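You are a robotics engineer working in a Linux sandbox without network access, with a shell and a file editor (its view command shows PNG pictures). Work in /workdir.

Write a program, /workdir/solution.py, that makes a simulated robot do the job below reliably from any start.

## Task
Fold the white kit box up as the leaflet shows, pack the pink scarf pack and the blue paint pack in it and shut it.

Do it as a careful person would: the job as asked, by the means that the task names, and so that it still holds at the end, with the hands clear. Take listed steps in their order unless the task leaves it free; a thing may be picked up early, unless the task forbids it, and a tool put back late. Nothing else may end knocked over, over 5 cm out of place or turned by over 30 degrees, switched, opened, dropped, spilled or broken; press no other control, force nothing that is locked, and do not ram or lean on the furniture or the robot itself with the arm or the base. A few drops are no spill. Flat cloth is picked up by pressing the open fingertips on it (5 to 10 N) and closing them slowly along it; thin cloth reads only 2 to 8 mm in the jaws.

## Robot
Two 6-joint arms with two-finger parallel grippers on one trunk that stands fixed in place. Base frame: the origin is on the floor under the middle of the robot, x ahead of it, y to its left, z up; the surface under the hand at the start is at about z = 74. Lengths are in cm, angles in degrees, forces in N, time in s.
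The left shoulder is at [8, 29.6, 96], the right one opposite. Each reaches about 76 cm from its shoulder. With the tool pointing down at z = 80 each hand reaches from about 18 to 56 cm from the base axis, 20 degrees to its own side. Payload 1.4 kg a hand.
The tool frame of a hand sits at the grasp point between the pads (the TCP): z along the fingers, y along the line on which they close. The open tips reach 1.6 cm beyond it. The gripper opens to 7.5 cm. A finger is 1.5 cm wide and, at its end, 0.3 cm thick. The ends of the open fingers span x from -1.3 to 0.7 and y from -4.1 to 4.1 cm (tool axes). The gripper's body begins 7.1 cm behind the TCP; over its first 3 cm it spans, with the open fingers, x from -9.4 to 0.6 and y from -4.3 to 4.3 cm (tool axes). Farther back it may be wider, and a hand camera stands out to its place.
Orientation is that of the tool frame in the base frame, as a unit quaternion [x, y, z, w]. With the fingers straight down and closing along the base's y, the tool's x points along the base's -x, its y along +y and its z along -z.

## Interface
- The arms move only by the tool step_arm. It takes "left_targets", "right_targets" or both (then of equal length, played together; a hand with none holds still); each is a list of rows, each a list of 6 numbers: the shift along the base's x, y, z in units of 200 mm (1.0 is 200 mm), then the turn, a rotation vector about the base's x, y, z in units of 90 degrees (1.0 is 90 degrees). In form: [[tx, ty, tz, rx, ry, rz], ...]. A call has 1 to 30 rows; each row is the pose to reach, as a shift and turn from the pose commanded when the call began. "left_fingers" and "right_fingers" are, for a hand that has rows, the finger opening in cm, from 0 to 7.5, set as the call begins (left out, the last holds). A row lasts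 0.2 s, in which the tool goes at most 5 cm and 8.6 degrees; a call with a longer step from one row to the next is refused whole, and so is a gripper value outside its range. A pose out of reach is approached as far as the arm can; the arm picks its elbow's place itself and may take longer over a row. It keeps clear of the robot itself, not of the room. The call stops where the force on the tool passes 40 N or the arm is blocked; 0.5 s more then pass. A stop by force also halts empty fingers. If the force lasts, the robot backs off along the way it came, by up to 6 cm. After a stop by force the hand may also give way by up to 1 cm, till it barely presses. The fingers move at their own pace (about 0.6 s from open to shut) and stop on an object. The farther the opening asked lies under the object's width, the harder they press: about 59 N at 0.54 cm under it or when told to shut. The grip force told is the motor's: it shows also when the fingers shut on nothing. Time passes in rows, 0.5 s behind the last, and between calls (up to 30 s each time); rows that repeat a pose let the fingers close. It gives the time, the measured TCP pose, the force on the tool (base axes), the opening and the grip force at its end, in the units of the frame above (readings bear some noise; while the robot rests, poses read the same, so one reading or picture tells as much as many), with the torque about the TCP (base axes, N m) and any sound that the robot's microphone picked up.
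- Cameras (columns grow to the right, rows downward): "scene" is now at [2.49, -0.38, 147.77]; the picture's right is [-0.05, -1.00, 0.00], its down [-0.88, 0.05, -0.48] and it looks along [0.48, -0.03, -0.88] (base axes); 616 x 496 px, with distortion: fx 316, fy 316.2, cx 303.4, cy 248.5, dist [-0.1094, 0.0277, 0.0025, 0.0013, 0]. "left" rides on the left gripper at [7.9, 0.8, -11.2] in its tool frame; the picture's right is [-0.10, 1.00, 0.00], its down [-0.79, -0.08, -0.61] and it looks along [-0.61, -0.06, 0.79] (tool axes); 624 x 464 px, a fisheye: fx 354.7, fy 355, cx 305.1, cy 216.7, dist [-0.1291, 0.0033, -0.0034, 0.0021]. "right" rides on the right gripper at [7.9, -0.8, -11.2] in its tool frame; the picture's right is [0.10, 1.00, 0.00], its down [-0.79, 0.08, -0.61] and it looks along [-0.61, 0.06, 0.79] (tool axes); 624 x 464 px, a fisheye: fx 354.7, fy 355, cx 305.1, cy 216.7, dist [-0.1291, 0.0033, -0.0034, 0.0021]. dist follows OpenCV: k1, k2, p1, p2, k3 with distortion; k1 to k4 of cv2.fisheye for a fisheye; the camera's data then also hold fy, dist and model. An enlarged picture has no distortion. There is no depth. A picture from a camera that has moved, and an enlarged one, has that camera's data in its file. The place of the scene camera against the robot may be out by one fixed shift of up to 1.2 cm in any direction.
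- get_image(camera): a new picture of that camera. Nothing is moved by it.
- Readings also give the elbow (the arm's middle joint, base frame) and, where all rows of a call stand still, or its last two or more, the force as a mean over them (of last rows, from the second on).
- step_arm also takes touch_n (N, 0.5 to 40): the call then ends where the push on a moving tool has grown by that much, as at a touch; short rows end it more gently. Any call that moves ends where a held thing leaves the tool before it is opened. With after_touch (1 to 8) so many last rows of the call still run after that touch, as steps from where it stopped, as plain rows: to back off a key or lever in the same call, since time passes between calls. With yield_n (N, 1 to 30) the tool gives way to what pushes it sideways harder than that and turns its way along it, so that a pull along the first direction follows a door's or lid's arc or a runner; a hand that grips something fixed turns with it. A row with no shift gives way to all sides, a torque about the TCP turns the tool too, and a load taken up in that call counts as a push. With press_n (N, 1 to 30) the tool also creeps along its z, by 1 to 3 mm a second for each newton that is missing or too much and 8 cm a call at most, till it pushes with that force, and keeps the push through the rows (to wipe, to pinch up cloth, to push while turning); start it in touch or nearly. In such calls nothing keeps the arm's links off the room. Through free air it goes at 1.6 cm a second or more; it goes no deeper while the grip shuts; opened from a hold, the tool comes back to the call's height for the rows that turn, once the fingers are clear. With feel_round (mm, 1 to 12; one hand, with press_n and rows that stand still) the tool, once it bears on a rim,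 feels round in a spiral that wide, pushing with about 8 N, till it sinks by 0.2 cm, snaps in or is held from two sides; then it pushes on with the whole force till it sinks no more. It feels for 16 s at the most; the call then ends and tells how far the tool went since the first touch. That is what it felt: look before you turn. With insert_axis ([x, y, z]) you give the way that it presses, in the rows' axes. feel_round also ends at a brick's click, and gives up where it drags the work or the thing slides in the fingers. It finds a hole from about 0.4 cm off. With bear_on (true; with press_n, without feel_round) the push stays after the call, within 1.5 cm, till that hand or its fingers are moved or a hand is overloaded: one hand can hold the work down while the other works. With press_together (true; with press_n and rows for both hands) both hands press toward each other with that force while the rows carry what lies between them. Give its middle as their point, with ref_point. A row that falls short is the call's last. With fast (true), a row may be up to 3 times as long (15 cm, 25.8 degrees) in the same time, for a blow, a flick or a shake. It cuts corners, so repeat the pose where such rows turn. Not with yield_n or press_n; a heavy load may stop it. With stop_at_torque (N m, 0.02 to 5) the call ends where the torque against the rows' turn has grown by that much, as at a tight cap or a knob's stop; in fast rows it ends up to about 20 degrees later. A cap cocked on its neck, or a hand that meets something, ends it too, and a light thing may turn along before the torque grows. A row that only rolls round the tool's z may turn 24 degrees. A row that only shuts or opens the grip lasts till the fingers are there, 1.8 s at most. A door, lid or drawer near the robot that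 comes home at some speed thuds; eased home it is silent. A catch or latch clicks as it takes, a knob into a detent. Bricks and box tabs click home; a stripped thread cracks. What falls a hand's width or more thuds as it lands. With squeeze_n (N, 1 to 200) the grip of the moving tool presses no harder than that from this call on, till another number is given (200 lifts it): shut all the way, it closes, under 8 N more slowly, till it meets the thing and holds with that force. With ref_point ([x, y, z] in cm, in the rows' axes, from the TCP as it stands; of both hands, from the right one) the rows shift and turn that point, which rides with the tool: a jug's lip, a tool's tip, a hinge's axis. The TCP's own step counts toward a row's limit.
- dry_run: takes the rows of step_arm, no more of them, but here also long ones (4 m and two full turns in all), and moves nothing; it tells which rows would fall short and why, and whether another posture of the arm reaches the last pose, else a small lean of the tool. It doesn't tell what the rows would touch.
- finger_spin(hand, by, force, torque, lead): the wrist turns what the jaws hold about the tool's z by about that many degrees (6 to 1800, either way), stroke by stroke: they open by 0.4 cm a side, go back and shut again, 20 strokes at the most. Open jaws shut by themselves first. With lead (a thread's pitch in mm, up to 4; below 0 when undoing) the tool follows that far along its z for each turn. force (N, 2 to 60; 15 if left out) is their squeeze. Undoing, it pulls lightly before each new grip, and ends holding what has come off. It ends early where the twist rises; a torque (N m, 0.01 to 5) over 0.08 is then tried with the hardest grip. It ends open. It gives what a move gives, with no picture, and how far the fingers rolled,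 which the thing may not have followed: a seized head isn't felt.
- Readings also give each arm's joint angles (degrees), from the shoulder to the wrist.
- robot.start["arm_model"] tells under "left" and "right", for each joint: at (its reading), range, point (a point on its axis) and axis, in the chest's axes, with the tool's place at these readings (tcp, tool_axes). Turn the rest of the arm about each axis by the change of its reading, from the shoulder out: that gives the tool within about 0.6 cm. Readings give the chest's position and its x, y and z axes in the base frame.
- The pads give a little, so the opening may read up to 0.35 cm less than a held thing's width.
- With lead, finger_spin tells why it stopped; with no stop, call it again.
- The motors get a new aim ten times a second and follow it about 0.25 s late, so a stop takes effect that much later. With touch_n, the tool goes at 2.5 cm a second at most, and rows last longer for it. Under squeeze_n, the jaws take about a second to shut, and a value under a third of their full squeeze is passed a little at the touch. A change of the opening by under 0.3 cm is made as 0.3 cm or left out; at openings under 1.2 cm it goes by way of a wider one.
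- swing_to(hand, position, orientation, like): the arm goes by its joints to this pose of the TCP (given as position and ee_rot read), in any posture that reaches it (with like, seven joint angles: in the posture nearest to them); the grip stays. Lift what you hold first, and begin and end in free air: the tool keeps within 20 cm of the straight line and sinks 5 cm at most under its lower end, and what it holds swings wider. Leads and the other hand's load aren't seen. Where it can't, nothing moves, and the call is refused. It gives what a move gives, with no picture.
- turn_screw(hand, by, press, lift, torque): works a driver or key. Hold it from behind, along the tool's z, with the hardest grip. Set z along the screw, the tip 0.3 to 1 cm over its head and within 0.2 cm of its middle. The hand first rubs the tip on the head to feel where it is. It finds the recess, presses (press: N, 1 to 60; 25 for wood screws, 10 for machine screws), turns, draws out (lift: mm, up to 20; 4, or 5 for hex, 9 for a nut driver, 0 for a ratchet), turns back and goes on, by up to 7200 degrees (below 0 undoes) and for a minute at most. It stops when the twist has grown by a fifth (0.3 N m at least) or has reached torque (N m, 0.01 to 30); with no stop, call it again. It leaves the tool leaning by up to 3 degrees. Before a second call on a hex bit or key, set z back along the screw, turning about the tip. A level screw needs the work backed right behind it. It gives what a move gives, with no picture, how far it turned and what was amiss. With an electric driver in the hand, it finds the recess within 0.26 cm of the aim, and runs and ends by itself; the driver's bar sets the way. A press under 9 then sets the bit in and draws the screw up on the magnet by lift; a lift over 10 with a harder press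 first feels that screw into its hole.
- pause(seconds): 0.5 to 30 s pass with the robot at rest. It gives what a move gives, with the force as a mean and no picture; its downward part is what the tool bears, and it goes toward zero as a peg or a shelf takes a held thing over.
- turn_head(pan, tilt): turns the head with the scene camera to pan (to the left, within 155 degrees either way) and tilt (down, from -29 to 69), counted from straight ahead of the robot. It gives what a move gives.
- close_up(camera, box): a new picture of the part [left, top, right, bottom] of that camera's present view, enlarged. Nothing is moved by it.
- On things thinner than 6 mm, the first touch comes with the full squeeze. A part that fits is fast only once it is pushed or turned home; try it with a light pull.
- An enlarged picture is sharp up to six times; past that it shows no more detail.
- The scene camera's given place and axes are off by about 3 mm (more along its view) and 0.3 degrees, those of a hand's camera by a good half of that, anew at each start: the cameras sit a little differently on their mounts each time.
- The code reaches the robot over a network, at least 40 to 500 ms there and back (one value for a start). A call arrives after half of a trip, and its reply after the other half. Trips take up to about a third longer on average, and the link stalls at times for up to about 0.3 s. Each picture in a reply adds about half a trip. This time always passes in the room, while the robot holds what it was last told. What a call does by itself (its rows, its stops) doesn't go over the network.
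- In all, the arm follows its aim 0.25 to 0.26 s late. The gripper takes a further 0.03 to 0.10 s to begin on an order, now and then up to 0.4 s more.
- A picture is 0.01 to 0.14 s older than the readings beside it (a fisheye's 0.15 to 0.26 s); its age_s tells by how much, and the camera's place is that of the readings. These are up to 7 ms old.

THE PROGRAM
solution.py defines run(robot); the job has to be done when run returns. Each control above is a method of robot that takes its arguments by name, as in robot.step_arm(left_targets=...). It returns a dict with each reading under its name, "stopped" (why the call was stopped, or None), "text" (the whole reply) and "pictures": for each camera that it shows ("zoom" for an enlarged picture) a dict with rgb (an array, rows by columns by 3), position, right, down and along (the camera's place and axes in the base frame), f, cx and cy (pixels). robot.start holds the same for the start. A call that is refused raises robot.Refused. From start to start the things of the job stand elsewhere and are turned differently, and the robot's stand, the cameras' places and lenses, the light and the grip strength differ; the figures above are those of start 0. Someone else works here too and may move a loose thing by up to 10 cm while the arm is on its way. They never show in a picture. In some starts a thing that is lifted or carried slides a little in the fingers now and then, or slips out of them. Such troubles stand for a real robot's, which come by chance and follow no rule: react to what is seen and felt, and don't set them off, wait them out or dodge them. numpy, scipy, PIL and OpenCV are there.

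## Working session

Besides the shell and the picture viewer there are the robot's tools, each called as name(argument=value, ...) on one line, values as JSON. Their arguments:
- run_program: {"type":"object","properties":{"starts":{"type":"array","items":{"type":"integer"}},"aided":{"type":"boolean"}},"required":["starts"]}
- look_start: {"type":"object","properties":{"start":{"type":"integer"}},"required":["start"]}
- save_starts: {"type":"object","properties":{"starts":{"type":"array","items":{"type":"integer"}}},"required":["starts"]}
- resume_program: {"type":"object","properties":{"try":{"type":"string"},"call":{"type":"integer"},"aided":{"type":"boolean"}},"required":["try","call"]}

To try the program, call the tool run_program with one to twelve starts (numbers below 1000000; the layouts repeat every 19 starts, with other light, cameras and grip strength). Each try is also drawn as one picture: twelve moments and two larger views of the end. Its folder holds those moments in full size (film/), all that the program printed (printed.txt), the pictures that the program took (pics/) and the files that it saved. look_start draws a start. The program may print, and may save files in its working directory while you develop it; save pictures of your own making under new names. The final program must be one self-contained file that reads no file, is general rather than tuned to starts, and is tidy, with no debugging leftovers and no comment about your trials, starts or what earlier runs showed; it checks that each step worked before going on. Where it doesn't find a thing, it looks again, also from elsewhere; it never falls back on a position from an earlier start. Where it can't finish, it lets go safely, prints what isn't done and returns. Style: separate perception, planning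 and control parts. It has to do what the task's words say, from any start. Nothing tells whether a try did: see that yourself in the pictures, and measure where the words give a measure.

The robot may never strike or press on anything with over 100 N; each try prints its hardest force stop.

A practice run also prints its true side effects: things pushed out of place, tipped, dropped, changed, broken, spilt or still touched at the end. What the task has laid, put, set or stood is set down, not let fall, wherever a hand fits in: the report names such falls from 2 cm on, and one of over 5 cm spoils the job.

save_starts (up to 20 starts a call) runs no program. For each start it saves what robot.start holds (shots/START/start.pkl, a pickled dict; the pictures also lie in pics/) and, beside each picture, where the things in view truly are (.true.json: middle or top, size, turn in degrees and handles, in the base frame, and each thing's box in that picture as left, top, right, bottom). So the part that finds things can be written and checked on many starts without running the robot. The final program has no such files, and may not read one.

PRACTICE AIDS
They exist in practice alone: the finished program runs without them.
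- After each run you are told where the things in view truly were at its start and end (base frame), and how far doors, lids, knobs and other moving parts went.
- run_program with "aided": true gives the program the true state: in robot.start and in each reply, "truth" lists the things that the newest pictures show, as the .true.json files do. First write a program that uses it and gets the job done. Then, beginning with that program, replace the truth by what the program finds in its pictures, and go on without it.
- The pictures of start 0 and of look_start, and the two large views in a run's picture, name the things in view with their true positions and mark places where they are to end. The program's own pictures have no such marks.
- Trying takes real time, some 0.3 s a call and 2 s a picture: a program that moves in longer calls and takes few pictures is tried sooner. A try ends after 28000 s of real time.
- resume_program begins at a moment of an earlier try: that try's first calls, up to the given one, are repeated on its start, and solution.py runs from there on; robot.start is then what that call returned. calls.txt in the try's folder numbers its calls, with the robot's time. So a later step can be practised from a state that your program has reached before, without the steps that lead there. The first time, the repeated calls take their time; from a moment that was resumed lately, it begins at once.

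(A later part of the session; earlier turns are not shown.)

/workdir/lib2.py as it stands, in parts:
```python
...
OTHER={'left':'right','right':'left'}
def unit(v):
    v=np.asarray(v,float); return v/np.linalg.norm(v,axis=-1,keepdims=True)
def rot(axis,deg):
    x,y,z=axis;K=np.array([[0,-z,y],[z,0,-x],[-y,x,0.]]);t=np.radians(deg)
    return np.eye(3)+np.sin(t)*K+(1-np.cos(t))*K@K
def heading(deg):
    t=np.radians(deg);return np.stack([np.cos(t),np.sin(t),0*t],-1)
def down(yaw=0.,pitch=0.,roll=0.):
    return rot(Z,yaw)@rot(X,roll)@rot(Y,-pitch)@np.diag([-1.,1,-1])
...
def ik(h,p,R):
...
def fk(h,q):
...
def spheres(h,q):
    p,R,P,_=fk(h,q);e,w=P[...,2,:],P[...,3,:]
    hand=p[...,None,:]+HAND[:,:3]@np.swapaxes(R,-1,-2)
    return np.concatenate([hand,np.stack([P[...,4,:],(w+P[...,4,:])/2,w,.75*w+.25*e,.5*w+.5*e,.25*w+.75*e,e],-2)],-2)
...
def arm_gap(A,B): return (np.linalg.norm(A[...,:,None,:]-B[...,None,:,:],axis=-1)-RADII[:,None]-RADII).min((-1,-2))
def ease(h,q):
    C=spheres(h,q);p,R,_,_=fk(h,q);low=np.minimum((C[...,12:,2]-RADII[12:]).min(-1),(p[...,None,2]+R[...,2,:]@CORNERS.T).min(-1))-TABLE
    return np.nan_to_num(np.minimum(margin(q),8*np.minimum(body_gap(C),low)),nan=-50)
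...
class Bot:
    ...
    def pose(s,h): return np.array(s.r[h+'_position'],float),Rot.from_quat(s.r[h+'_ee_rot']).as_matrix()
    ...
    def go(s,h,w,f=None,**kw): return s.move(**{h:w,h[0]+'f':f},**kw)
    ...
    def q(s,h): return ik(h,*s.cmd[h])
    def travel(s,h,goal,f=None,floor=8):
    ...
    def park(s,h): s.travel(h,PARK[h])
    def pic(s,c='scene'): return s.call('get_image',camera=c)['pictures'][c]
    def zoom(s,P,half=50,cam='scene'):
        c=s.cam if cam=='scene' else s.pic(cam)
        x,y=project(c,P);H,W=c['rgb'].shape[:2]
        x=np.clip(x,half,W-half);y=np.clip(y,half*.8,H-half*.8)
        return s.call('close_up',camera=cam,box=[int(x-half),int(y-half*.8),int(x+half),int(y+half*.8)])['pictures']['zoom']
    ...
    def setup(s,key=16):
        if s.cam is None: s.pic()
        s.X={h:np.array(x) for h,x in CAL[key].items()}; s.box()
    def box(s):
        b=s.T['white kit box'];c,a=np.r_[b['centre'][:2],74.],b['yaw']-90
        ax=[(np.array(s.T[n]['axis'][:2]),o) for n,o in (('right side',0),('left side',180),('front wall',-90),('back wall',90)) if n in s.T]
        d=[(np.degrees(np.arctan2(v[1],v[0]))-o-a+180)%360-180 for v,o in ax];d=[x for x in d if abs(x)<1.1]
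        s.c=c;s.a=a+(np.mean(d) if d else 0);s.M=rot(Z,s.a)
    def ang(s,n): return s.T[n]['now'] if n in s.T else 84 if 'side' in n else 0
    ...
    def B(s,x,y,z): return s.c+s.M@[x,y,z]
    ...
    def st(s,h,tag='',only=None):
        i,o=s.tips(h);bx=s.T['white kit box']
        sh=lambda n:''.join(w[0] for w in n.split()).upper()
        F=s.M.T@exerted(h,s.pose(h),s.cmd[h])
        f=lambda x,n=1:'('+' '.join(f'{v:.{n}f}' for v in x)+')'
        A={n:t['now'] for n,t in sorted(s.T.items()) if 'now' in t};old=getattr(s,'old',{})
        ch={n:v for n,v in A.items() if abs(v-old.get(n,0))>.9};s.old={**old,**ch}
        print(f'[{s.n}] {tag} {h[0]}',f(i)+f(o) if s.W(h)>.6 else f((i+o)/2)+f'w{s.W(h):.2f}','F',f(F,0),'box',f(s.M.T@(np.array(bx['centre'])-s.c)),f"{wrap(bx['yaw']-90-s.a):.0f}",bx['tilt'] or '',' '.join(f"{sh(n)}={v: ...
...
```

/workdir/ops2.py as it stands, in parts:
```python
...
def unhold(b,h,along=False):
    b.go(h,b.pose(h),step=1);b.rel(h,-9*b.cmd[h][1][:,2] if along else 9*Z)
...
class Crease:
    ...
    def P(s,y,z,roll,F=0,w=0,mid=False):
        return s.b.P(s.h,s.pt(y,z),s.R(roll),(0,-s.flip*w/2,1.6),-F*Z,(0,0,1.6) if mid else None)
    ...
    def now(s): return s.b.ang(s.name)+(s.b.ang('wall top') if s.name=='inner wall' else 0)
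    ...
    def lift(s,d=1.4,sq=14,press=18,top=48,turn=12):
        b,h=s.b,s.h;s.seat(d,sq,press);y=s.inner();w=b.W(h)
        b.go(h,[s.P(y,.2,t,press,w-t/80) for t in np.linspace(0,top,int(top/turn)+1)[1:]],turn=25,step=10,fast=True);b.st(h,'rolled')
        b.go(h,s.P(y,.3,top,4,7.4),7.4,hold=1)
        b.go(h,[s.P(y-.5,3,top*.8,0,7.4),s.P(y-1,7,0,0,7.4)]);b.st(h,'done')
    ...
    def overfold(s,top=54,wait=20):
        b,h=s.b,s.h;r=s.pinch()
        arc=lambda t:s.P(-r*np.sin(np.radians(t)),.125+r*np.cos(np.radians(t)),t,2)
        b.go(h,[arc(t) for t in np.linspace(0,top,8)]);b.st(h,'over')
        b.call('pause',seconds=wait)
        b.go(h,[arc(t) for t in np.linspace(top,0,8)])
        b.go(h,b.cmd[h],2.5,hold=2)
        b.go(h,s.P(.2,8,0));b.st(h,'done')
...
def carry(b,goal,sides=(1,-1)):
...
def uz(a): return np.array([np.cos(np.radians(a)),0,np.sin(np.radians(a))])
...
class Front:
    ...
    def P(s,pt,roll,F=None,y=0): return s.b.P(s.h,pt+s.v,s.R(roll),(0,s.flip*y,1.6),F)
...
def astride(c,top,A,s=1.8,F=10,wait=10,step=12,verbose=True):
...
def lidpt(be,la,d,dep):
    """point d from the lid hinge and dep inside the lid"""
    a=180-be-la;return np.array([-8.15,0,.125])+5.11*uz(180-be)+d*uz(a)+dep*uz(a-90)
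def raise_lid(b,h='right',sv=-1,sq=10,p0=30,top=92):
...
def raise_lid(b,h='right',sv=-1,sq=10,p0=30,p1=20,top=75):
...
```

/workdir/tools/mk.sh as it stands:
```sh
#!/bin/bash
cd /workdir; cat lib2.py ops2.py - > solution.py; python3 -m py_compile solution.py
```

resume_program(try="049_start16", call=519, aided=true)

```text
start 16: the program ran to its end; ended at 2592 s after 64 calls; force stops 0; side effects: none; picture: runs/050_start16/film.png
truly, at the start (base frame, cm): white kit box middle [40.0, -0.3, 74.1], turned 141.0 degrees; pink scarf pack middle [65.1, -1.8, 75.0], turned 87.0 degrees; white kit box inside top [39.9, -0.4, 74.3], turned 141.0 degrees; blue paint pack middle [65.9, 16.3, 74.9], turned -165.0 degrees; white kit box back wall middle [33.3, -8.7, 74.1], turned to -0.0 degrees (shut 90.0, open 0.0); white kit box right front ear middle [38.0, 15.1, 74.1], turned to -0.0 degrees (shut 90.0, open 0.0); white kit box lid middle [26.9, -16.6, 74.1], turned to 0.0 degrees (shut 90.0, open 0.0); white kit box right back ear middle [24.6, -1.6, 74.1], turned to 0.0 degrees (shut 90.0, open 0.0); white kit box right side middle [31.2, 6.7, 74.1], turned to 0.0 degrees (shut 90.0, open 0.0); white kit box left back ear middle [42.0, -15.7, 74.1], turned to 0.0 degrees (shut 90.0, open 0.0); white kit box right lid wing middle [18.7, -10.5, 74.1], turned to 0.0 degrees (shut 90.0, open 0.0); white kit box left lid wing middle [34.6, -23.3, 74.1], turned to 0.0 degrees (shut 90.0, open 0.0); white kit box front wall middle [46.7, 8.0, 74.1], turned to -0.0 degrees (shut 90.0, open 0.0); white kit box wall top middle [48.5, 10.3, 74.1], turned to -0.0 degrees (shut 90.0, open 0.0); white kit box inner wall middle [50.3, 12.5, 74.1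], turned to -0.0 degrees (shut 90.0, open 0.0); white kit box lid flap middle [20.8, -24.2, 74.1], turned to 0.0 degrees (shut 90.0, open 0.0)
truly, at the end (base frame, cm): white kit box middle [41.8, 5.3, 74.1], turned 150.0 degrees; pink scarf pack middle [39.9, 2.3, 75.3], turned 150.0 degrees; white kit box inside top [41.7, 5.2, 74.3], turned 150.0 degrees; blue paint pack middle [43.3, 7.5, 75.2], turned 148.0 degrees; white kit box lid flap middle [44.7, 10.3, 84.0], turned to 97.2 degrees (shut 90.0, open 0.0); white kit box lid middle [40.9, 3.8, 82.6], turned to 69.3 degrees (shut 90.0, open 0.0); white kit box right lid wing middle [34.3, 9.0, 81.0], turned to 87.8 degrees (shut 90.0, open 0.0); white kit box left lid wing middle [48.6, 0.6, 81.0], turned to 88.0 degrees (shut 90.0, open 0.0); white kit box wall top middle [45.8, 12.1, 79.3], turned to 88.5 degrees (shut 90.0, open 0.0); white kit box inner wall middle [45.6, 11.8, 76.8], turned to 90.7 degrees (shut 90.0, open 0.0); white kit box front wall middle [45.9, 12.4, 76.7], turned to 89.4 degrees (shut 90.0, open 0.0); white kit box right side middle [34.3, 9.7, 76.7], turned to 89.7 degrees (shut 90.0, open 0.0); white kit box left side middle [49.3, 1.0, 76.7], turned to 89.7 degrees (shut 90.0, open 0.0); white kit box back wall middle [37.5, -1.9, 76.7], turned to 84.5 degrees (shut 90.0, open 0.0); white kit box right back ear middle [32.8, 1.5, 76.7], turned to 89.3 degrees (shut 90.0, open 0.0); white kit box left back ear middle [42.8, -4.4, 76.7], turned to 89.3 degrees (shut 90.0, open 0.0)
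truly, parts that move: white kit box back wall turns from 90 (shut) to 0 (open) degrees: -0 at the start, -0 to 90.5 on the way, 84.5 at the end; white kit box right front ear turns from 90 (shut) to 0 (open) degrees: -0 at the start, -0 to 89.6 on the way, 89.6 at the end; white kit box lid turns from 90 (shut) to 0 (open) degrees: 0 at the start, 0 to 95.2 on the way, 69.3 at the end; white kit box right back ear turns from 90 (shut) to 0 (open) degrees: 0 at the start, 0 to 90 on the way, 89.3 at the end; white kit box right side turns from 90 (shut) to 0 (open) degrees: 0 at the start, 0 to 89.8 on the way, 89.7 at the end; white kit box left back ear turns from 90 (shut) to 0 (open) degrees: 0 at the start, 0 to 90 on the way, 89.3 at the end; white kit box right lid wing turns from 90 (shut) to 0 (open) degrees: 0 at the start, 0 to 88 on the way, 87.8 at the end; white kit box left lid wing turns from 90 (shut) to 0 (open) degrees: 0 at the start, 0 to 89.7 on the way, 88 at the end
[1] start r (4.6 0.1 14.0)w0.00 F (0 0 0) box (0.0 0.0 0.1) -0  BW=84 FW=89 IW=90 LLW=88 LS=90 L=68 LF=97 RBE=89 RFE=90 RLW=88 RS=90 WT=89
[2] down r (2.9 0.1 4.6)w0.00 F (0 1 -8) box (-0.2 -0.0 0.1) -0  BW=88 L=95
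[6] after 30 r (1.1 0.0 14.3)w0.00 F (-0 -0 -0) box (-0.1 0.0 0.1) -0  BW=85 L=70
[7] down r (3.0 0.2 4.6)w0.00 F (0 1 -8) box (-0.3 0.1 0.1) -0  BW=88 L=95 LF=98
[14] after 120 r (1.1 0.0 14.2)w0.00 F (-0 -0 -0) box (-0.3 0.1 0.1) -0  BW=85 L=71 LF=97
[15] down r (3.0 0.1 4.5)w0.00 F (0 1 -8) box (-0.4 0.1 0.1) -0  BW=88 L=95
[30] after 360 r (1.2 0.0 14.3)w0.00 F (-0 -0 -0) box (-0.5 0.2 0.1) -0  BW=84 LBE=89 L=66
[31] down r (2.9 0.2 4.5)w0.00 F (0 1 -8) box (-0.5 0.1 0.1) -0  BW=88 L=95 LF=98
[64] after 900 r (1.1 -0.0 14.3)w0.00 F (-0 0 -0) box (-0.7 0.3 0.1) -0  BW=84 IW=91 L=69 LF=97 WT=88
```

```bash
cd /workdir; cat runs/044_start16/printed.txt | cut -c1-170; tail -12 runs/044_start16/solution.py; tail -8 runs/045_start16/solution.py
```

```text
[0]  l (5.6 28.7 22.4)(8.0 30.5 22.3) F (0 0 0) box (0.0 0.0 0.2) 1  FW=90 IW=85 RBE=81 RFE=90 RS=90 WT=94
lid flap (23.5, 'left', -1, 5, array([-28.56,   0.  ,   0.  ]))
[3] seat l (-33.0 0.6 -0.2)(-27.0 0.5 0.0) F (0 -0 -17) box (-0.1 -0.1 0.1) 1  LBE=82 LS=90
[4] rolled l (-29.9 0.5 3.1)(-26.9 0.6 -0.0) F (-1 -0 -16) box (-0.2 -0.0 0.2) 1  LF=8
[6] done l (-33.5 0.1 7.1)(-26.1 0.1 7.1) F (0 0 -1) box (-0.2 -0.0 0.1) 1  
[9] seat l (-32.9 0.4 -0.2)(-27.0 0.4 0.0) F (0 -0 -17) box (-0.1 -0.1 0.2) 0  
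[10] rolled l (-30.2 0.3 2.9)(-27.6 0.3 0.1) F (1 1 -15) box (1.0 -0.0 0.1) 0  LF=53
[12] done l (-33.5 0.1 7.0)(-26.0 0.1 7.0) F (0 0 -0) box (1.0 -0.0 0.1) 0  LF=31
[15] seat l (-32.0 0.3 0.2)(-28.6 0.2 0.3) F (0 -0 -8) box (0.1 -0.0 0.1) 0  LF=34
   !! stopped in row 2 (left hand): the held thing left the tool; the commanded pose is now the measured one
[16] STOP left p [31.93 -9.02 78.15] p-cmd [-0.29 -1.73  0.55] stopped in row 2 (left hand): the held thing left the tool; the commanded pose is now the measured one
[16] pinch l (-30.0 -0.5 2.1)w0.21 F (0 0 0) box (-1.4 -0.5 0.1) 0  LF=89
[17] over l (-27.5 -0.3 1.7)w0.21 F (0 0 -1) box (0.0 -1.2 0.2) -2  LF=121
[21] done l (-29.9 0.0 7.6)(-27.4 -0.0 7.6) F (-0 -0 1) box (0.0 -1.1 0.1) -2  LF=69
astride 68.6 8.0 6.495753243808063
[23] down l (-31.4 0.4 1.1)(-24.2 0.4 0.2) F (-2 -0 -9) box (0.0 0.0 0.2) -0  
[33] held l (-26.7 0.4 0.6)(-24.8 0.4 0.2) F (2 0 -11) box (0.0 0.0 0.1) -0  LF=162
[38] done l (-29.8 0.2 7.9)(-24.1 0.2 6.7) F (0 0 1) box (0.2 -0.1 0.2) -0  LF=97
right lid wing (23.5, 'right', 1, 5, array([-22. ,   8.2,   0. ]))
[42] seat r (-22.4 6.7 0.2)(-22.5 12.6 0.0) F (0 1 -18) box (0.0 0.1 0.2) -1  
[43] rolled r (-22.5 6.5 0.0)(-22.5 9.6 3.2) F (1 2 -16) box (0.0 0.1 0.2) -1  RLW=9
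[45] done r (-22.0 5.7 6.9)(-22.0 13.1 7.0) F (-0 -0 0) box (0.0 0.1 0.2) -1  
[48] seat r (-22.4 6.7 0.2)(-22.4 12.5 0.0) F (0 1 -18) box (0.0 0.0 0.2) -0  
[49] rolled r (-22.5 6.7 0.0)(-22.5 9.9 3.4) F (1 1 -15) box (0.0 0.0 0.2) -0  RLW=66
[51] done r (-22.1 5.8 6.7)(-22.1 13.1 6.8) F (0 -0 1) box (0.1 -0.2 0.1) 1  RLW=30
[54] seat r (-22.2 8.3 0.4)(-22.2 11.7 0.4) F (0 0 -9) box (0.0 0.0 0.2) 0  RLW=33
[55] pinch r (-21.8 8.2 2.5)w0.21 F (-0 1 -3) box (0.3 0.4 0.2) 1  LBE=82 RLW=89
[56] over r (-21.9 7.0 1.9)w0.21 F (-0 1 -2) box (0.3 0.4 0.2) 1  RLW=121
[60] done r (-22.1 7.0 7.8)(-22.1 9.6 7.8) F (0 -0 1) box (0.3 0.2 0.1) 1  RLW=68
astride 68.5 8.0 6.501983572466847
[62] down r (-22.2 3.9 0.2)(-22.2 11.2 1.3) F (1 2 -10) box (0.0 0.0 0.2) -0  
[71] held r (-22.3 4.8 0.2)(-22.2 6.8 1.3) F (-0 -1 -10) box (-0.1 0.1 0.2) -0  RLW=136
[76] done r (-21.9 3.8 6.9)(-21.9 10.1 7.9) F (-0 -0 1) box (-0.1 -0.1 0.1) -0  RLW=81
astride 81.2 12.589409729553925 5.9041746799505335
[78] down r (-22.2 3.8 0.2)(-22.2 10.3 1.7) F (1 2 -9) box (0.0 0.0 0.2) -0  
[86] held r (-22.2 4.6 0.2)(-22.1 6.7 1.3) F (-0 -1 -10) box (0.1 0.1 0.2) -0  RLW=139
[91] done r (-22.0 3.7 6.8)(-22.1 10.0 7.9) F (-0 -0 0) box (0.0 0.0 0.1) -0  RLW=83
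astride 83.0 13.487337720118822 5.826095974110881
[93] down r (-22.3 3.8 0.2)(-22.3 10.2 1.7) F (0 2 -9) box (0.0 0.0 0.2) -0  
[101] held r (-22.3 4.5 0.2)(-22.3 6.5 1.3) F (-0 -1 -10) box (0.0 0.0 0.2) -0  RLW=141
[106] done r (-22.2 3.8 6.7)(-22.2 10.1 7.7) F (-0 -0 1) box (0.1 -0.1 0.1) -0  RLW=84
astride 83.8 13.886416827036552 5.790932717991004
[108] down r (-22.2 3.8 0.2)(-22.2 10.3 1.8) F (1 2 -9) box (0.0 0.0 0.2) -0  
[115] held r (-22.2 4.5 0.2)(-22.2 6.6 1.3) F (-0 -1 -10) box (-0.1 0.1 0.2) -0  RLW=142
[120] done r (-22.1 3.8 6.7)(-22.1 10.1 7.7) F (-0 -0 1) box (0.0 0.0 0.2) -0  RLW=84
astride 84.5 14.23561104558957 5.759933777594196
[122] down r (-22.3 3.9 0.3)(-22.3 10.4 1.9) F (0 2 -9) box (0.0 0.0 0.2) -0  
[129] held r (-22.3 4.6 0.2)(-22.3 6.6 1.3) F (-0 -1 -10) box (-0.1 0.1 0.2) -0  RLW=139
[134] done r (-22.1 3.8 6.8)(-22.1 10.1 7.8) F (-0 -0 1) box (0.0 0.0 0.1) 1  RLW=84
left lid wing (23.5, 'right', -1, 5, array([-22. ,  -8.2,   0. ]))
[138] seat r (-22.4 -12.6 -0.4)(-22.3 -6.1 -0.1) F (0 -0 -17) box (0.0 0.0 0.2) 1  
[139] rolled r (-22.2 -9.2 3.5)(-22.2 -6.0 0.1) F (0 -2 -15) box (0.0 0.0 0.2) 1  LLW=8
[141] done r (-22.0 -12.6 7.2)(-21.9 -5.2 7.2) F (-0 -0 -1) box (0.1 -0.1 0.2) 1  
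[144] seat r (-22.3 -12.4 -0.4)(-22.3 -6.3 -0.1) F (0 -0 -17) box (-0.1 -0.1 0.2) 0  
[145] rolled r (-22.1 -9.1 3.3)(-22.1 -6.0 0.1) F (0 -2 -16) box (-0.1 -0.1 0.2) 0  LLW=28
[147] done r (-22.1 -12.6 7.2)(-22.0 -5.2 7.2) F (-0 -0 -1) box (-0.1 -0.1 0.2) 0  
[150] seat r (-22.2 -11.6 0.0)(-22.2 -8.0 0.1) F (0 -0 -8) box (0.1 0.1 0.2) 0  LLW=30
[151] pinch r (-21.8 -8.8 2.3)w0.21 F (-0 0 -1) box (0.5 -1.0 0.1) -1  LLW=90
[152] over r (-21.8 -7.1 2.1)w0.21 F (-0 -0 -1) box (0.4 -0.7 0.1) -1  LLW=121
[156] done r (-21.9 -9.7 7.8)(-21.9 -7.2 7.8) F (-0 0 1) box (0.3 -0.5 0.1) -2  LLW=69
astride 68.7 8.0 6.489516347689606
[158] down r (-22.3 -11.0 1.1)(-22.3 -3.7 0.1) F (0 -2 -9) box (0.0 0.0 0.2) 0  
[167] held r (-22.2 -6.6 1.3)(-22.2 -4.5 0.3) F (-0 1 -10) box (-0.1 -0.1 0.2) 0  LLW=140
[172] done r (-22.2 -10.0 7.8)(-22.1 -3.7 6.8) F (-0 0 0) box (0.1 0.2 0.1) -1  LLW=83
astride 83.3 13.63699238521297 5.812942867027698
[174] down r (-22.3 -10.1 1.7)(-22.3 -3.5 0.2) F (1 -2 -9) box (0.0 0.0 0.2) -0  
[181] held r (-22.2 -6.3 1.3)(-22.2 -4.3 0.3) F (0 1 -10) box (0.1 -0.1 0.2) -0  LLW=148
[186] done r (-22.1 -9.9 7.7)(-22.1 -3.7 6.7) F (0 0 1) box (0.1 0.1 0.2) -0  LLW=88
MARK 188
hold left 0 [ 3.   -3.    2.05] (15, -15, -45)
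[191] hold l (3.1 -2.7 1.5)w0.00 F (-0 -0 -6) box (0.0 0.0 0.2) 0  
[194] pinch r (-24.0 -8.3 2.4)w0.29 F (0 -0 -1) box (0.0 0.0 0.1) 0  LLW=89
[195] up r (-20.6 -8.2 10.1)w0.29 F (0 0 2) box (0.0 0.0 0.4) -1 2 BW=19 L=10
Traceback (most recent call last):
  File "solution.py", line 237, in run
    try: exp(b)
         ~~~^^^
  File "solution.py", line 489, in exp
    raise_lid(b)
    ~~~~~~~~~^^^
  File "solution.py", line 459, in raise_lid
    b.go(h,[P(be,min(be/2,8)) for be in np.linspace(a0,a1,4)[1:]],step=2);b.st(h,'up')
            ~^^^^^^^^^^^^^^^^
  File "solution.py", line 453, in P
    L=down(0,p0*(1-be/top) if pitch is None else pitch);return b.P(h,lidpt(be,la,d,dep)+v-up*L[:,2],L,at)
                                                               ~~~^^^^^^^^^^^^^^^^^^^^^^^^^^^^^^^^^^^^^^^
  File "solution.py", line 220, in P
    return s.aim(h,s.B(*pt)-R@at,R,None if F is None else s.M@F,at if fat is None else np.array(fat,float))
           ~~~~~^^^^^^^^^^^^^^^^^^^^^^^^^^^^^^^^^^^^^^^^^^^^^^^^^^^^^^^^^^^^^^^^^^^^^^^^^^^^^^^^^^^^^^^^^^^
  File "solution.py", line 213, in aim
    if np.isnan(q).any(): raise RuntimeError(f'unreachable {h} {p} {R}')
                          ^^^^^^^^^^^^^^^^^^^^^^^^^^^^^^^^^^^^^^^^^^^^^^
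RuntimeError: unreachable right [49.88  0.93 90.8 ] [[-0.6  -0.8   0.11]
 [-0.78  0.61  0.14]
 [-0.18  0.   -0.98]]
        th=c.now()
        if th>goal-6: break
        if th<26: c.lift()
        elif th<60: c.overfold(32,3)
        else: astride(c,(goal+11)/.67+3,4.4,2.5,verbose=False)
def exp(b):
    b.setup(16);b.st('left')
    for n,g in (('lid flap',102),('right lid wing',91),('left lid wing',91)):
        c=Crease(b,n);fold2(c,g);b.park(c.h)
    b.pic();print('MARK',b.n)
    raise_lid(b)
    b.zoom(b.B(-10,0,8),70)
        if th<26: c.lift()
        elif th<60: c.overfold(32,3)
        else: astride(c,(goal+11)/.67+3,4.4,2.5,verbose=False)
def exp(b):
    b.setup(16);b.st('left')
    carry(b,(42,5,60));b.park('left');b.park('right');b.pic();b.box();print('MARK',b.n)
    raise_lid(b,p0=25)
    b.zoom(b.B(-10,0,8),70)
```

```bash
cd /workdir; cat >> ops2.py <<'E'
def close_part(b,h='right',flip=-1,lean=28):
    b.box();be,la=b.ang('back wall'),b.ang('lid');L=rot(-Y,lean)@down(90*flip);z=L[:,2];n=np.cross(z,Y);v=0*Y
    def hook(be,la,gap=0,up=0): return b.P(h,lidpt(be,la,15.4,-.1)+v+(2.5-up)*z-(.55+gap)*n,L)
    def tip(be,la,d=12.9,R=0,N=0): return b.P(h,lidpt(be,la,d,-.35)+v,L,F=-R*uz(180-be-la)+N*uz(90-be-la))
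    b.travel(h,hook(be,la,1.5,6),0);b.go(h,[hook(be,la,1.5),hook(be,la)],step=2)
    b.go(h,[hook(be+(58-be)*k,la+(8-la)*k) for k in (.5,1)],step=1.5)
    b.go(h,[tip(x,10,R=1) for x in (65,72,80)],step=1.5)
    b.go(h,[tip(*x,R=1,N=1) for x in [(88,12),(90,20),(90,30),(90,42)]],step=1.5);b.st(h,'over');print('MARK',b.n)
    o=OTHER[h];unhold(b,o,True);b.park(o)
    for path in ([(88,50)],[(86,62),(84,72)]):
        b.go(h,[tip(*x,R=2*np.sin(np.radians(sum(x))),N=1) for x in path],step=1.5);b.st(h,str(path[-1]))
E
tools/mk.sh <<'E'
def exp(b):
    b.setup(16);b.st('left');b.park('left')
    for n in ('right lid wing','left lid wing'):
        c=Crease(b,n)
        for k in range(6):
            th=c.now()
            if th>85: break
            if th<26: c.lift()
            elif th<60: c.overfold(32,1)
            else: astride(c,156,4.6,2.9,F=18,wait=1,verbose=False)
        b.park(c.h)
    b.pic();print('MARK',b.n)
    carry(b,(42,5,60));b.park('left');b.park('right');b.pic();b.box();print('MARK',b.n)
    raise_lid(b,sq=6,p1=15,top=65)
    close_part(b)
    b.zoom(b.B(0,0,5),50)
E
```

```text
(no output)
```

resume_program(try="044_start16", call=311, aided=true)

```text
start 16: the program ran to its end; ended at 943 s after 131 calls; force stops 0; side effects: none; picture: runs/051_start16/film.png
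truly, at the start (base frame, cm): white kit box middle [40.0, -0.3, 74.1], turned 141.0 degrees; pink scarf pack middle [65.1, -1.8, 75.0], turned 87.0 degrees; white kit box inside top [39.9, -0.4, 74.3], turned 141.0 degrees; blue paint pack middle [65.9, 16.3, 74.9], turned -165.0 degrees; white kit box back wall middle [33.3, -8.7, 74.1], turned to -0.0 degrees (shut 90.0, open 0.0); white kit box right front ear middle [38.0, 15.1, 74.1], turned to -0.0 degrees (shut 90.0, open 0.0); white kit box lid middle [26.9, -16.6, 74.1], turned to 0.0 degrees (shut 90.0, open 0.0); white kit box right back ear middle [24.6, -1.6, 74.1], turned to 0.0 degrees (shut 90.0, open 0.0); white kit box right side middle [31.2, 6.7, 74.1], turned to 0.0 degrees (shut 90.0, open 0.0); white kit box left back ear middle [42.0, -15.7, 74.1], turned to 0.0 degrees (shut 90.0, open 0.0); white kit box right lid wing middle [18.7, -10.5, 74.1], turned to 0.0 degrees (shut 90.0, open 0.0); white kit box left lid wing middle [34.6, -23.3, 74.1], turned to 0.0 degrees (shut 90.0, open 0.0); white kit box front wall middle [46.7, 8.0, 74.1], turned to -0.0 degrees (shut 90.0, open 0.0); white kit box wall top middle [48.5, 10.3, 74.1], turned to -0.0 degrees (shut 90.0, open 0.0); white kit box inner wall middle [50.3, 12.5, 74.1], turned to -0.0 degrees (shut 90.0, open 0.0); white kit box lid flap middle [20.8, -24.2, 74.1], turned to 0.0 degrees (shut 90.0, open 0.0)
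truly, at the end (base frame, cm): white kit box middle [43.2, 7.5, 74.1], turned 150.0 degrees; pink scarf pack middle [41.8, 5.9, 75.3], turned 149.0 degrees; white kit box inside top [43.1, 7.3, 74.3], turned 150.0 degrees; blue paint pack middle [44.5, 9.6, 75.2], turned 148.0 degrees; white kit box wall top middle [47.0, 14.3, 79.2], turned to 94.1 degrees (shut 90.0, open 0.0); white kit box inner wall middle [46.9, 14.0, 76.7], turned to 85.1 degrees (shut 90.0, open 0.0); white kit box front wall middle [47.2, 14.6, 76.7], turned to 89.5 degrees (shut 90.0, open 0.0); white kit box right side middle [35.6, 11.8, 76.7], turned to 89.7 degrees (shut 90.0, open 0.0); white kit box left side middle [50.7, 3.2, 76.7], turned to 89.7 degrees (shut 90.0, open 0.0); white kit box right front ear middle [42.1, 17.1, 76.7], turned to 89.6 degrees (shut 90.0, open 0.0); white kit box right back ear middle [34.0, 3.3, 76.7], turned to 82.7 degrees (shut 90.0, open 0.0); white kit box left back ear middle [44.2, -2.5, 76.7], turned to 82.5 degrees (shut 90.0, open 0.0); white kit box back wall middle [37.8, -1.8, 74.4], turned to 4.7 degrees (shut 90.0, open 0.0); white kit box lid middle [33.5, -9.5, 78.9], turned to 30.0 degrees (shut 90.0, open 0.0); white kit box right lid wing middle [26.7, -4.7, 80.7], turned to 86.8 degrees (shut 90.0, open 0.0); white kit box left lid wing middle [41.1, -12.9, 80.7], turned to 86.1 degrees (shut 90.0, open 0.0)
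truly, parts that move: white kit box back wall turns from 90 (shut) to 0 (open) degrees: -0 at the start, -0.4 to 23.9 on the way, 4.7 at the end; white kit box right front ear turns from 90 (shut) to 0 (open) degrees: -0 at the start, -0 to 90.3 on the way, 89.6 at the end; white kit box lid turns from 90 (shut) to 0 (open) degrees: 0 at the start, -0.8 to 73.1 on the way, 30 at the end; white kit box right back ear turns from 90 (shut) to 0 (open) degrees: 0 at the start, 0 to 83.1 on the way, 82.7 at the end; white kit box right side turns from 90 (shut) to 0 (open) degrees: 0 at the start, 0 to 89.7 on the way, 89.7 at the end; white kit box left back ear turns from 90 (shut) to 0 (open) degrees: 0 at the start, 0 to 83.1 on the way, 82.5 at the end; white kit box right lid wing turns from 90 (shut) to 0 (open) degrees: 0 at the start, 0 to 152 on the way, 86.8 at the end; white kit box left lid wing turns from 90 (shut) to 0 (open) degrees: 0 at the start, 0 to 152.8 on the way, 86.1 at the end
(-22.1 -12.7 7.1)(-22.1 -5.3 7.1) F (-0 0 -1) box (0.1 -0.1 0.2) 1  
[70] seat r (-22.3 -12.4 -0.3)(-22.3 -6.4 -0.1) F (-0 -0 -17) box (-0.1 -0.1 0.2) 0  
[71] rolled r (-22.1 -9.7 3.5)(-22.1 -6.5 0.1) F (0 -0 -15) box (0.0 0.0 0.2) 0  LLW=68
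[73] done r (-22.1 -12.8 7.1)(-22.0 -5.4 7.1) F (-0 0 -0) box (0.0 0.1 0.1) -1  LLW=32
[76] seat r (-22.2 -11.3 0.0)(-22.2 -8.0 0.1) F (0 -0 -8) box (0.1 0.1 0.2) -0  LLW=36
[77] pinch r (-22.1 -7.9 1.9)w0.21 F (-0 -1 -1) box (-0.0 0.4 0.1) -0  LLW=88
[78] over r (-22.0 -6.8 1.7)w0.21 F (0 -1 -2) box (-0.0 0.4 0.1) -0  LLW=120
[82] done r (-22.1 -9.5 7.7)(-22.1 -7.0 7.7) F (0 -0 1) box (-0.0 0.5 0.1) -1  LLW=65
astride 65.4 8.0 6.889817201695727
[84] down r (-22.4 -10.8 1.1)(-22.4 -3.5 0.1) F (0 -3 -16) box (0.0 0.0 0.2) -0  
[93] held r (-22.2 -5.6 1.3)(-22.2 -3.7 0.2) F (-0 -0 -18) box (-0.1 -0.1 0.2) -0  LLW=153
[98] done r (-22.0 -10.1 7.9)(-22.0 -3.6 6.7) F (-0 0 1) box (-0.1 -0.1 0.2) -0  LLW=86
MARK 100
carry 25.0 left [0.   8.66 2.72]
carried [42.3  5.5 74. ] 60.61098853367967
MARK 109
hold left -2 [3.   3.   2.05] (0, -50, 15)
[112] hold l (3.2 2.8 3.0)w0.00 F (-1 1 -8) box (0.0 0.0 0.2) 0  
[115] pinch r (-24.1 -8.4 2.2)w0.23 F (-0 0 0) box (0.0 0.0 0.2) 0  LLW=90
[116] up r (-14.3 -8.7 15.3)w0.26 F (6 2 -1) box (1.3 0.0 1.6) 1 10 BW=20 L=26
[118] back r (-17.9 -8.6 10.9)w0.26 F (-4 -1 1) box (1.3 0.2 0.5) 0 3 BW=15 LBE=83 L=23 RBE=83
[119] open r (-20.0 -9.4 10.5)(-20.0 -7.3 10.5) F (-0 -0 0) box (1.5 0.2 0.1) 0  BW=5 LLW=86 L=7
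[120] off r (-21.8 -9.4 16.0)(-21.8 -7.3 16.0) F (-0 0 1) box (1.5 0.2 0.1) 0  
tight travel right -1.5
   !! right hand out of reach, approached as far as the arm can: row 4 (row 4: the arm would meet the robot's body; short by 1
[122] STOP right p [ 27.92 -19.39  76.9 ] p-cmd [-0.93 -1.68  0.4 ] right hand out of reach, approached as far as the arm can: row 4 (row 4: the arm would meet the robot's body; short by 1.2 cm and 0.0 degree
[125] over r (-0.4 0.1 14.4)w0.00 F (0 0 -1) box (0.7 0.0 0.1) -1  L=30
MARK 125
   !! left hand out of reach, approached as far as the arm can: row 3 (row 3: joint 4 at its end (1 is at the shoulder); short
[127] STOP left p [44.97 15.5  83.08] p-cmd [-0.81 -1.23 -0.8 ] left hand out of reach, approached as far as the arm can: row 3 (row 3: joint 4 at its end (1 is at the shoulder); short by 1.9 cm and 0.0 d
[129] (88, 50) r (0.1 0.1 13.0)w0.00 F (0 -0 -0) box (0.7 0.0 0.1) -1  
[130] (84, 72) r (2.2 -0.0 10.1)w0.00 F (1 0 -1) box (0.7 0.0 0.1) -1
```

```bash
cd /workdir; sed -n '/^def exp/,$p' runs/038*/solution.py; cat tools/body1.py; python3 - <<'E'
import pickle,glob
for f in glob.glob('runs/038*/*.pkl'):
    L=pickle.load(open(f,'rb'));print(f,len(L));print(str(L[5])[:1200])
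E
grep -h "other arm" runs/*/printed.txt | head -5
```

```text
def exp(b):
    b.park('left');b.park('right');rng=np.random.default_rng(1);h='right';out=[];t0=time.time()
    c,C=b.cmd[h];q0=b.q(h)
    while len(out)<900 and time.time()-t0<420:
        R=down(rng.uniform(-180,180),rng.uniform(-35,55),rng.uniform(-62,62)*(rng.random()<.7))
        y=rng.uniform(-32,18);z=74+14*rng.random()**2
        xs=np.arange(45,0,-.5);p=np.c_[xs,0*xs+y,0*xs+z]-R@TIP;q=ik(h,p,R+0*p[:,:,None])
        g=np.nan_to_num(body_gap(spheres(h,q)),nan=99)
        if not (g<0).any(): continue
        k=np.argmax(g<0)
        if k<12 or k+8>len(xs): continue
        ks=np.arange(k-12,k+8)
        if margin(q[ks[:-3]]).min()<3: continue
        t=np.linspace(0,1,11)[1:-1,None];pp,RR,_,_=fk(h,q0+(q[ks[0]]-q0)*t);pp=pp+np.sin(np.pi*t)*[7,0,3]
        if ease(h,ik(h,pp,RR)).min()<3: continue
        rows=[[float(x) for x in np.r_[(a-c)/20,Rot.from_matrix(B@C.T).as_rotvec()/(np.pi/2)]] for a,B in list(zip(pp,RR))+[(a,R) for a in p[ks]]]
        try: r=b.robot.dry_run(right_targets=rows)
        except b.robot.Refused as e: print('ref',e); continue
        out.append((p[ks],R,r['text']))
        if len(out)<4: print(r['text'][:600])
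    pickle.dump(out,open('dry.pkl','wb'));print(len(out))
import sys,re; sys.path.insert(0,'/workdir')
from lib2 import *
from scipy.optimize import least_squares
q,hit=pickle.load(open('/tmp/bd.pkl','rb'))
p,R,P,_=fk('right',q);e,w=P[:,2],P[:,3]
LINK=np.stack([P[:,4],(w+P[:,4])/2,w,.75*w+.25*e,.5*w+.5*e,.25*w+.75*e,e],1)
def gaps(x,sym,one):
    bx=x[:8];lr=x[8:11];S=x[11:11+4*sym].reshape(-1,4);O=x[11+4*sym:].reshape(-1,4)
    H=np.r_[S,S*[1,-1,1,1],O]
    C=np.concatenate([p[:,None]+H[:,:3]@np.swapaxes(R,-1,-2),LINK],1);rad=np.r_[H[:,3],lr[0],lr[0],lr[1],lr[2],lr[2],lr[2],lr[2]]
    d=np.stack([C[...,0]-bx[0],np.maximum(bx[1]-C[...,2],C[...,2]-bx[2]),abs(C[...,1])-bx[3]],-1)
    g=np.linalg.norm(np.maximum(d,0),axis=-1)+np.minimum(d.max(-1),0)
    s=np.hypot(np.hypot(C[...,0]-bx[4],abs(C[...,1])-30),np.maximum(C[...,2]-bx[6],0)+np.maximum(bx[7]-C[...,2],0))-bx[5]
    return np.concatenate([g-rad,s-rad],1)
best=None;rng=np.random.default_rng(int(sys.argv[1]))
for trial in range(8):
    S=np.array([[-3.5,2,-4,2],[-10.5,5.5,-9.5,2.2],[0,5.5,-9,2.2],[0,3.7,0,1],[-6,3,-12,3]]);O=np.array([[8.3,0,-12,2.6],[3.5,0,-13,2],[-4.4,0,-12,4],[8,0,-15,2.]])
    x0=np.r_[15,84,90,38,6,5.5,100,88,3.5,3.6,3.6,S.ravel(),O.ravel()];x=x0+rng.normal(size=len(x0))*(1 if trial else 0)
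    if trial%2: x[1:3]=rng.uniform(86,93),rng.uniform(93,97)
    for T in (1,.4,.15):
        def f(x):
            G=gaps(x,len(S),len(O));m=G.min(1);g=m-T*np.log(np.exp(-(G-m[:,None])/T).sum(1))
            return np.r_[np.where(hit,g,np.minimum(g,0)),(x-x0)*.05]
        r=least_squares(f,x,loss='soft_l1',f_scale=.3,max_nfev=25);x=r.x
    g=gaps(x,len(S),len(O)).min(1)[hit]
    print(trial,round(r.cost,1),np.percentile(g,[1,10,50,90,99]),x[:11])
    if best is None or r.cost<best[0]: best=r.cost,x
x=best[1];print(x[:11]);print(x[11:].reshape(-1,4));G=gaps(x,len(S),len(O));print(np.bincount(G.argmin(1)[hit]))
runs/038_start16/dry.pkl 900
(array([[24.75598829,  1.86346763, 87.39399605],
       [24.25598829,  1.86346763, 87.39399605],
       [23.75598829,  1.86346763, 87.39399605],
       [23.25598829,  1.86346763, 87.39399605],
       [22.75598829,  1.86346763, 87.39399605],
       [22.25598829,  1.86346763, 87.39399605],
       [21.75598829,  1.86346763, 87.39399605],
       [21.25598829,  1.86346763, 87.39399605],
       [20.75598829,  1.86346763, 87.39399605],
       [20.25598829,  1.86346763, 87.39399605],
       [19.75598829,  1.86346763, 87.39399605],
       [19.25598829,  1.86346763, 87.39399605],
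       [18.75598829,  1.86346763, 87.39399605],
       [18.25598829,  1.86346763, 87.39399605],
       [17.75598829,  1.86346763, 87.39399605],
       [17.25598829,  1.86346763, 87.39399605],
       [16.75598829,  1.86346763, 87.39399605],
       [16.25598829,  1.86346763, 87.39399605],
       [15.75598829,  1.86346763, 87.39399605],
       [15.25598829,  1.86346763, 87.39399605]]), array([[ 0.78166529, -0.6028281 , -0.15999268],
       [-0.62151671, -0.77430296, -0.1190458 ],
       [-0.05211865,  0.19249209, -0.97991349]]), 'every row is in reach')
runs/038_start16/log.pkl 3
[11] STOP left p [36.26 -0.83 76.98] p-cmd [-4.23  3.73 -3.32] rot [ 9.26  9.24 -1.45] F [-4.5  4.5  0.1] w 7.5 left hand out of reach, approached as far as the arm can: row 3 (row 3: the arm would meet the other arm; shor
[12] STOP left p [36.26 -0.83 76.98] p-cmd [-4.36  3.93 -3.67] rot [ 9.82  9.51 -1.41] F [-4.7  4.2 -0.3] w 7.5 left hand out of reach, approached as far as the arm can: row 2 (row 2: the arm would meet the other arm; shor
[13] STOP left p [36.26 -0.83 76.98] p-cmd [-4.48  4.12 -4.02] rot [10.38  9.78 -1.37] F [-3.5  4.1  0. ] w 7.5 left hand out of reach, approached as far as the arm can: row 2 (row 2: the arm would meet the other arm; shor
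[14] STOP left p [36.26 -0.83 76.98] p-cmd [-4.6   4.31 -4.38] rot [10.94 10.05 -1.32] F [-3.3  4.4  0.8] w 7.5 left hand out of reach, approached as far as the arm can: row 1 (row 1: the arm would meet the other arm; shor
[15] STOP left p [36.26 -0.83 76.98] p-cmd [-4.07  3.81 -4.17] rot [ 9.61  8.83 -1.21] F [-4.3  4.8  0.8] w 7.5 left hand out of reach, approached as far as the arm can: row 2 (row 2: the arm would meet the other arm; shorTraceback (most recent call last):
  File "<stdin>", line 3, in <module>
IndexError: list index out of range
```

```bash
cd /workdir; tools/mk.sh <<'E'
def exp(b):
    b.park('left');b.park('right');rng=np.random.default_rng(2);h='right';out=[];t0=time.time()
    b.go(h,b.cmd[h],0,hold=3)
    c,C=b.cmd[h];q0=b.q(h)
    for it in range(22):
        while True:
            R=down(rng.uniform(-150,90),rng.uniform(-25,35),rng.uniform(-45,45));p=np.array([rng.uniform(28,42),rng.uniform(-2,14),rng.uniform(84,88)])
            if ease('left',ik('left',p,R))>8: break
        try: b.travel('left',(p,R),0)
        except RuntimeError: continue
        ql=ik('left',*b.pose('left'));A=spheres('left',ql);n=0;pl=b.pose('left')[0]
        for trial in range(1500):
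            R=down(rng.uniform(-90,150),rng.uniform(-25,40),rng.uniform(-45,45))
            tgt=pl+[rng.uniform(-8,8),rng.uniform(-8,8),rng.uniform(-6,6)];d=unit(np.r_[heading(rng.uniform(-190,10))[:2],rng.uniform(-.1,.3)])
            p=tgt+np.arange(45,-8,-.75)[:,None]*d;q=ik(h,p,R+0*p[:,:,None])
            g=np.nan_to_num(arm_gap(spheres(h,q),A),nan=99)
            if not (g<0).any(): continue
            k=np.argmax(g<0)
            if k<7 or k+13>len(p): continue
            ks=np.arange(k-7,k+13)
            if ease(h,q[ks[:-3]]).min()<3: continue
            t=np.linspace(0,1,11)[1:-1,None];pp,RR,_,_=fk(h,q0+(q[ks[0]]-q0)*t);pp=pp+np.sin(np.pi*t)*[3,-4,3];qq=ik(h,pp,RR)
            if ease(h,qq).min()<3 or arm_gap(spheres(h,qq),A).min()<3: continue
            rows=[[float(x) for x in np.r_[(a-c)/20,Rot.from_matrix(B@C.T).as_rotvec()/(np.pi/2)]] for a,B in list(zip(pp,RR))+[(a,R) for a in p[ks]]]
            try: r=b.robot.dry_run(right_targets=rows)
            except b.robot.Refused as e: print('ref',e); continue
            out.append((b.pose('left'),b.cmd['left'],p[ks],R,r['text']));n+=1
            if n>=45: break
    pickle.dump(out,open('dry.pkl','wb'));print(len(out));print(out[0][-1][:500])
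E
```

```text
(no output)
```

run_program(starts=[16], aided=true)

```text
start 16: the program ran to its end; ended at 132 s after 1015 calls; force stops 0; side effects: none; picture: runs/052_start16/film.png
truly, at the start (base frame, cm): white kit box middle [40.0, -0.3, 74.1], turned 141.0 degrees; pink scarf pack middle [65.1, -1.8, 75.0], turned 87.0 degrees; white kit box inside top [39.9, -0.4, 74.3], turned 141.0 degrees; blue paint pack middle [65.9, 16.3, 74.9], turned -165.0 degrees; white kit box back wall middle [33.3, -8.7, 74.1], turned to -0.0 degrees (shut 90.0, open 0.0); white kit box right front ear middle [38.0, 15.1, 74.1], turned to -0.0 degrees (shut 90.0, open 0.0); white kit box lid middle [26.9, -16.6, 74.1], turned to 0.0 degrees (shut 90.0, open 0.0); white kit box right back ear middle [24.6, -1.6, 74.1], turned to 0.0 degrees (shut 90.0, open 0.0); white kit box right side middle [31.2, 6.7, 74.1], turned to 0.0 degrees (shut 90.0, open 0.0); white kit box left back ear middle [42.0, -15.7, 74.1], turned to 0.0 degrees (shut 90.0, open 0.0); white kit box right lid wing middle [18.7, -10.5, 74.1], turned to 0.0 degrees (shut 90.0, open 0.0); white kit box left lid wing middle [34.6, -23.3, 74.1], turned to 0.0 degrees (shut 90.0, open 0.0); white kit box front wall middle [46.7, 8.0, 74.1], turned to -0.0 degrees (shut 90.0, open 0.0); white kit box wall top middle [48.5, 10.3, 74.1], turned to -0.0 degrees (shut 90.0, open 0.0); white kit box inner wall middle [50.3, 12.5, 74.1], turned to -0.0 degrees (shut 90.0, open 0.0); white kit box lid flap middle [20.8, -24.2, 74.1], turned to 0.0 degrees (shut 90.0, open 0.0)
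truly, at the end (base frame, cm): white kit box middle [40.0, -0.3, 74.1], turned 141.0 degrees; pink scarf pack middle [65.1, -1.8, 75.0], turned 87.0 degrees; white kit box inside top [39.9, -0.4, 74.3], turned 141.0 degrees; blue paint pack middle [65.9, 16.3, 74.9], turned -165.0 degrees; white kit box back wall middle [33.3, -8.7, 74.1], turned to -0.0 degrees (shut 90.0, open 0.0); white kit box right back ear middle [24.6, -1.6, 74.1], turned to 0.0 degrees (shut 90.0, open 0.0); white kit box right side middle [31.2, 6.7, 74.1], turned to 0.0 degrees (shut 90.0, open 0.0); white kit box lid middle [26.9, -16.6, 74.1], turned to 0.0 degrees (shut 90.0, open 0.0); white kit box right lid wing middle [18.7, -10.5, 74.1], turned to 0.0 degrees (shut 90.0, open 0.0); white kit box left back ear middle [42.0, -15.7, 74.1], turned to 0.0 degrees (shut 90.0, open 0.0); white kit box front wall middle [46.7, 8.0, 74.1], turned to -0.0 degrees (shut 90.0, open 0.0); white kit box right front ear middle [38.0, 15.1, 74.1], turned to -0.0 degrees (shut 90.0, open 0.0); white kit box left side middle [48.7, -7.3, 74.1], turned to 0.0 degrees (shut 90.0, open 0.0); white kit box wall top middle [48.5, 10.3, 74.1], turned to -0.0 degrees (shut 90.0, open 0.0); white kit box left lid wing middle [34.6, -23.3, 74.1], turned to 0.0 degrees (shut 90.0, open 0.0); white kit box inner wall middle [50.3, 12.5, 74.1], turned to -0.0 degrees (shut 90.0, open 0.0)
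truly, parts that move: white kit box back wall turns from 90 (shut) to 0 (open) degrees: -0 at the start, -0 to -0 on the way, -0 at the end; white kit box right front ear turns from 90 (shut) to 0 (open) degrees: -0 at the start, -0 to -0 on the way, -0 at the end; white kit box lid turns from 90 (shut) to 0 (open) degrees: 0 at the start, 0 to 0 on the way, 0 at the end; white kit box right back ear turns from 90 (shut) to 0 (open) degrees: 0 at the start, 0 to 0 on the way, 0 at the end; white kit box right side turns from 90 (shut) to 0 (open) degrees: 0 at the start, 0 to 0 on the way, 0 at the end; white kit box left back ear turns from 90 (shut) to 0 (open) degrees: 0 at the start, 0 to 0 on the way, 0 at the end; white kit box right lid wing turns from 90 (shut) to 0 (open) degrees: 0 at the start, 0 to 0 on the way, 0 at the end; white kit box left lid wing turns from 90 (shut) to 0 (open) degrees: 0 at the start, 0 to 0 on the way, 0 at the end
990
right hand would fall short: row 10, 11, 12, 13, 14, 15, 16, 17, 18, 19, 20, 21, 22, 23, 24, 25, 26, 27, 28, 29 (row 10: the arm would meet the other arm; short by 0.7 cm and 1.0 degrees; another posture of the arm reaches the last pose)
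```

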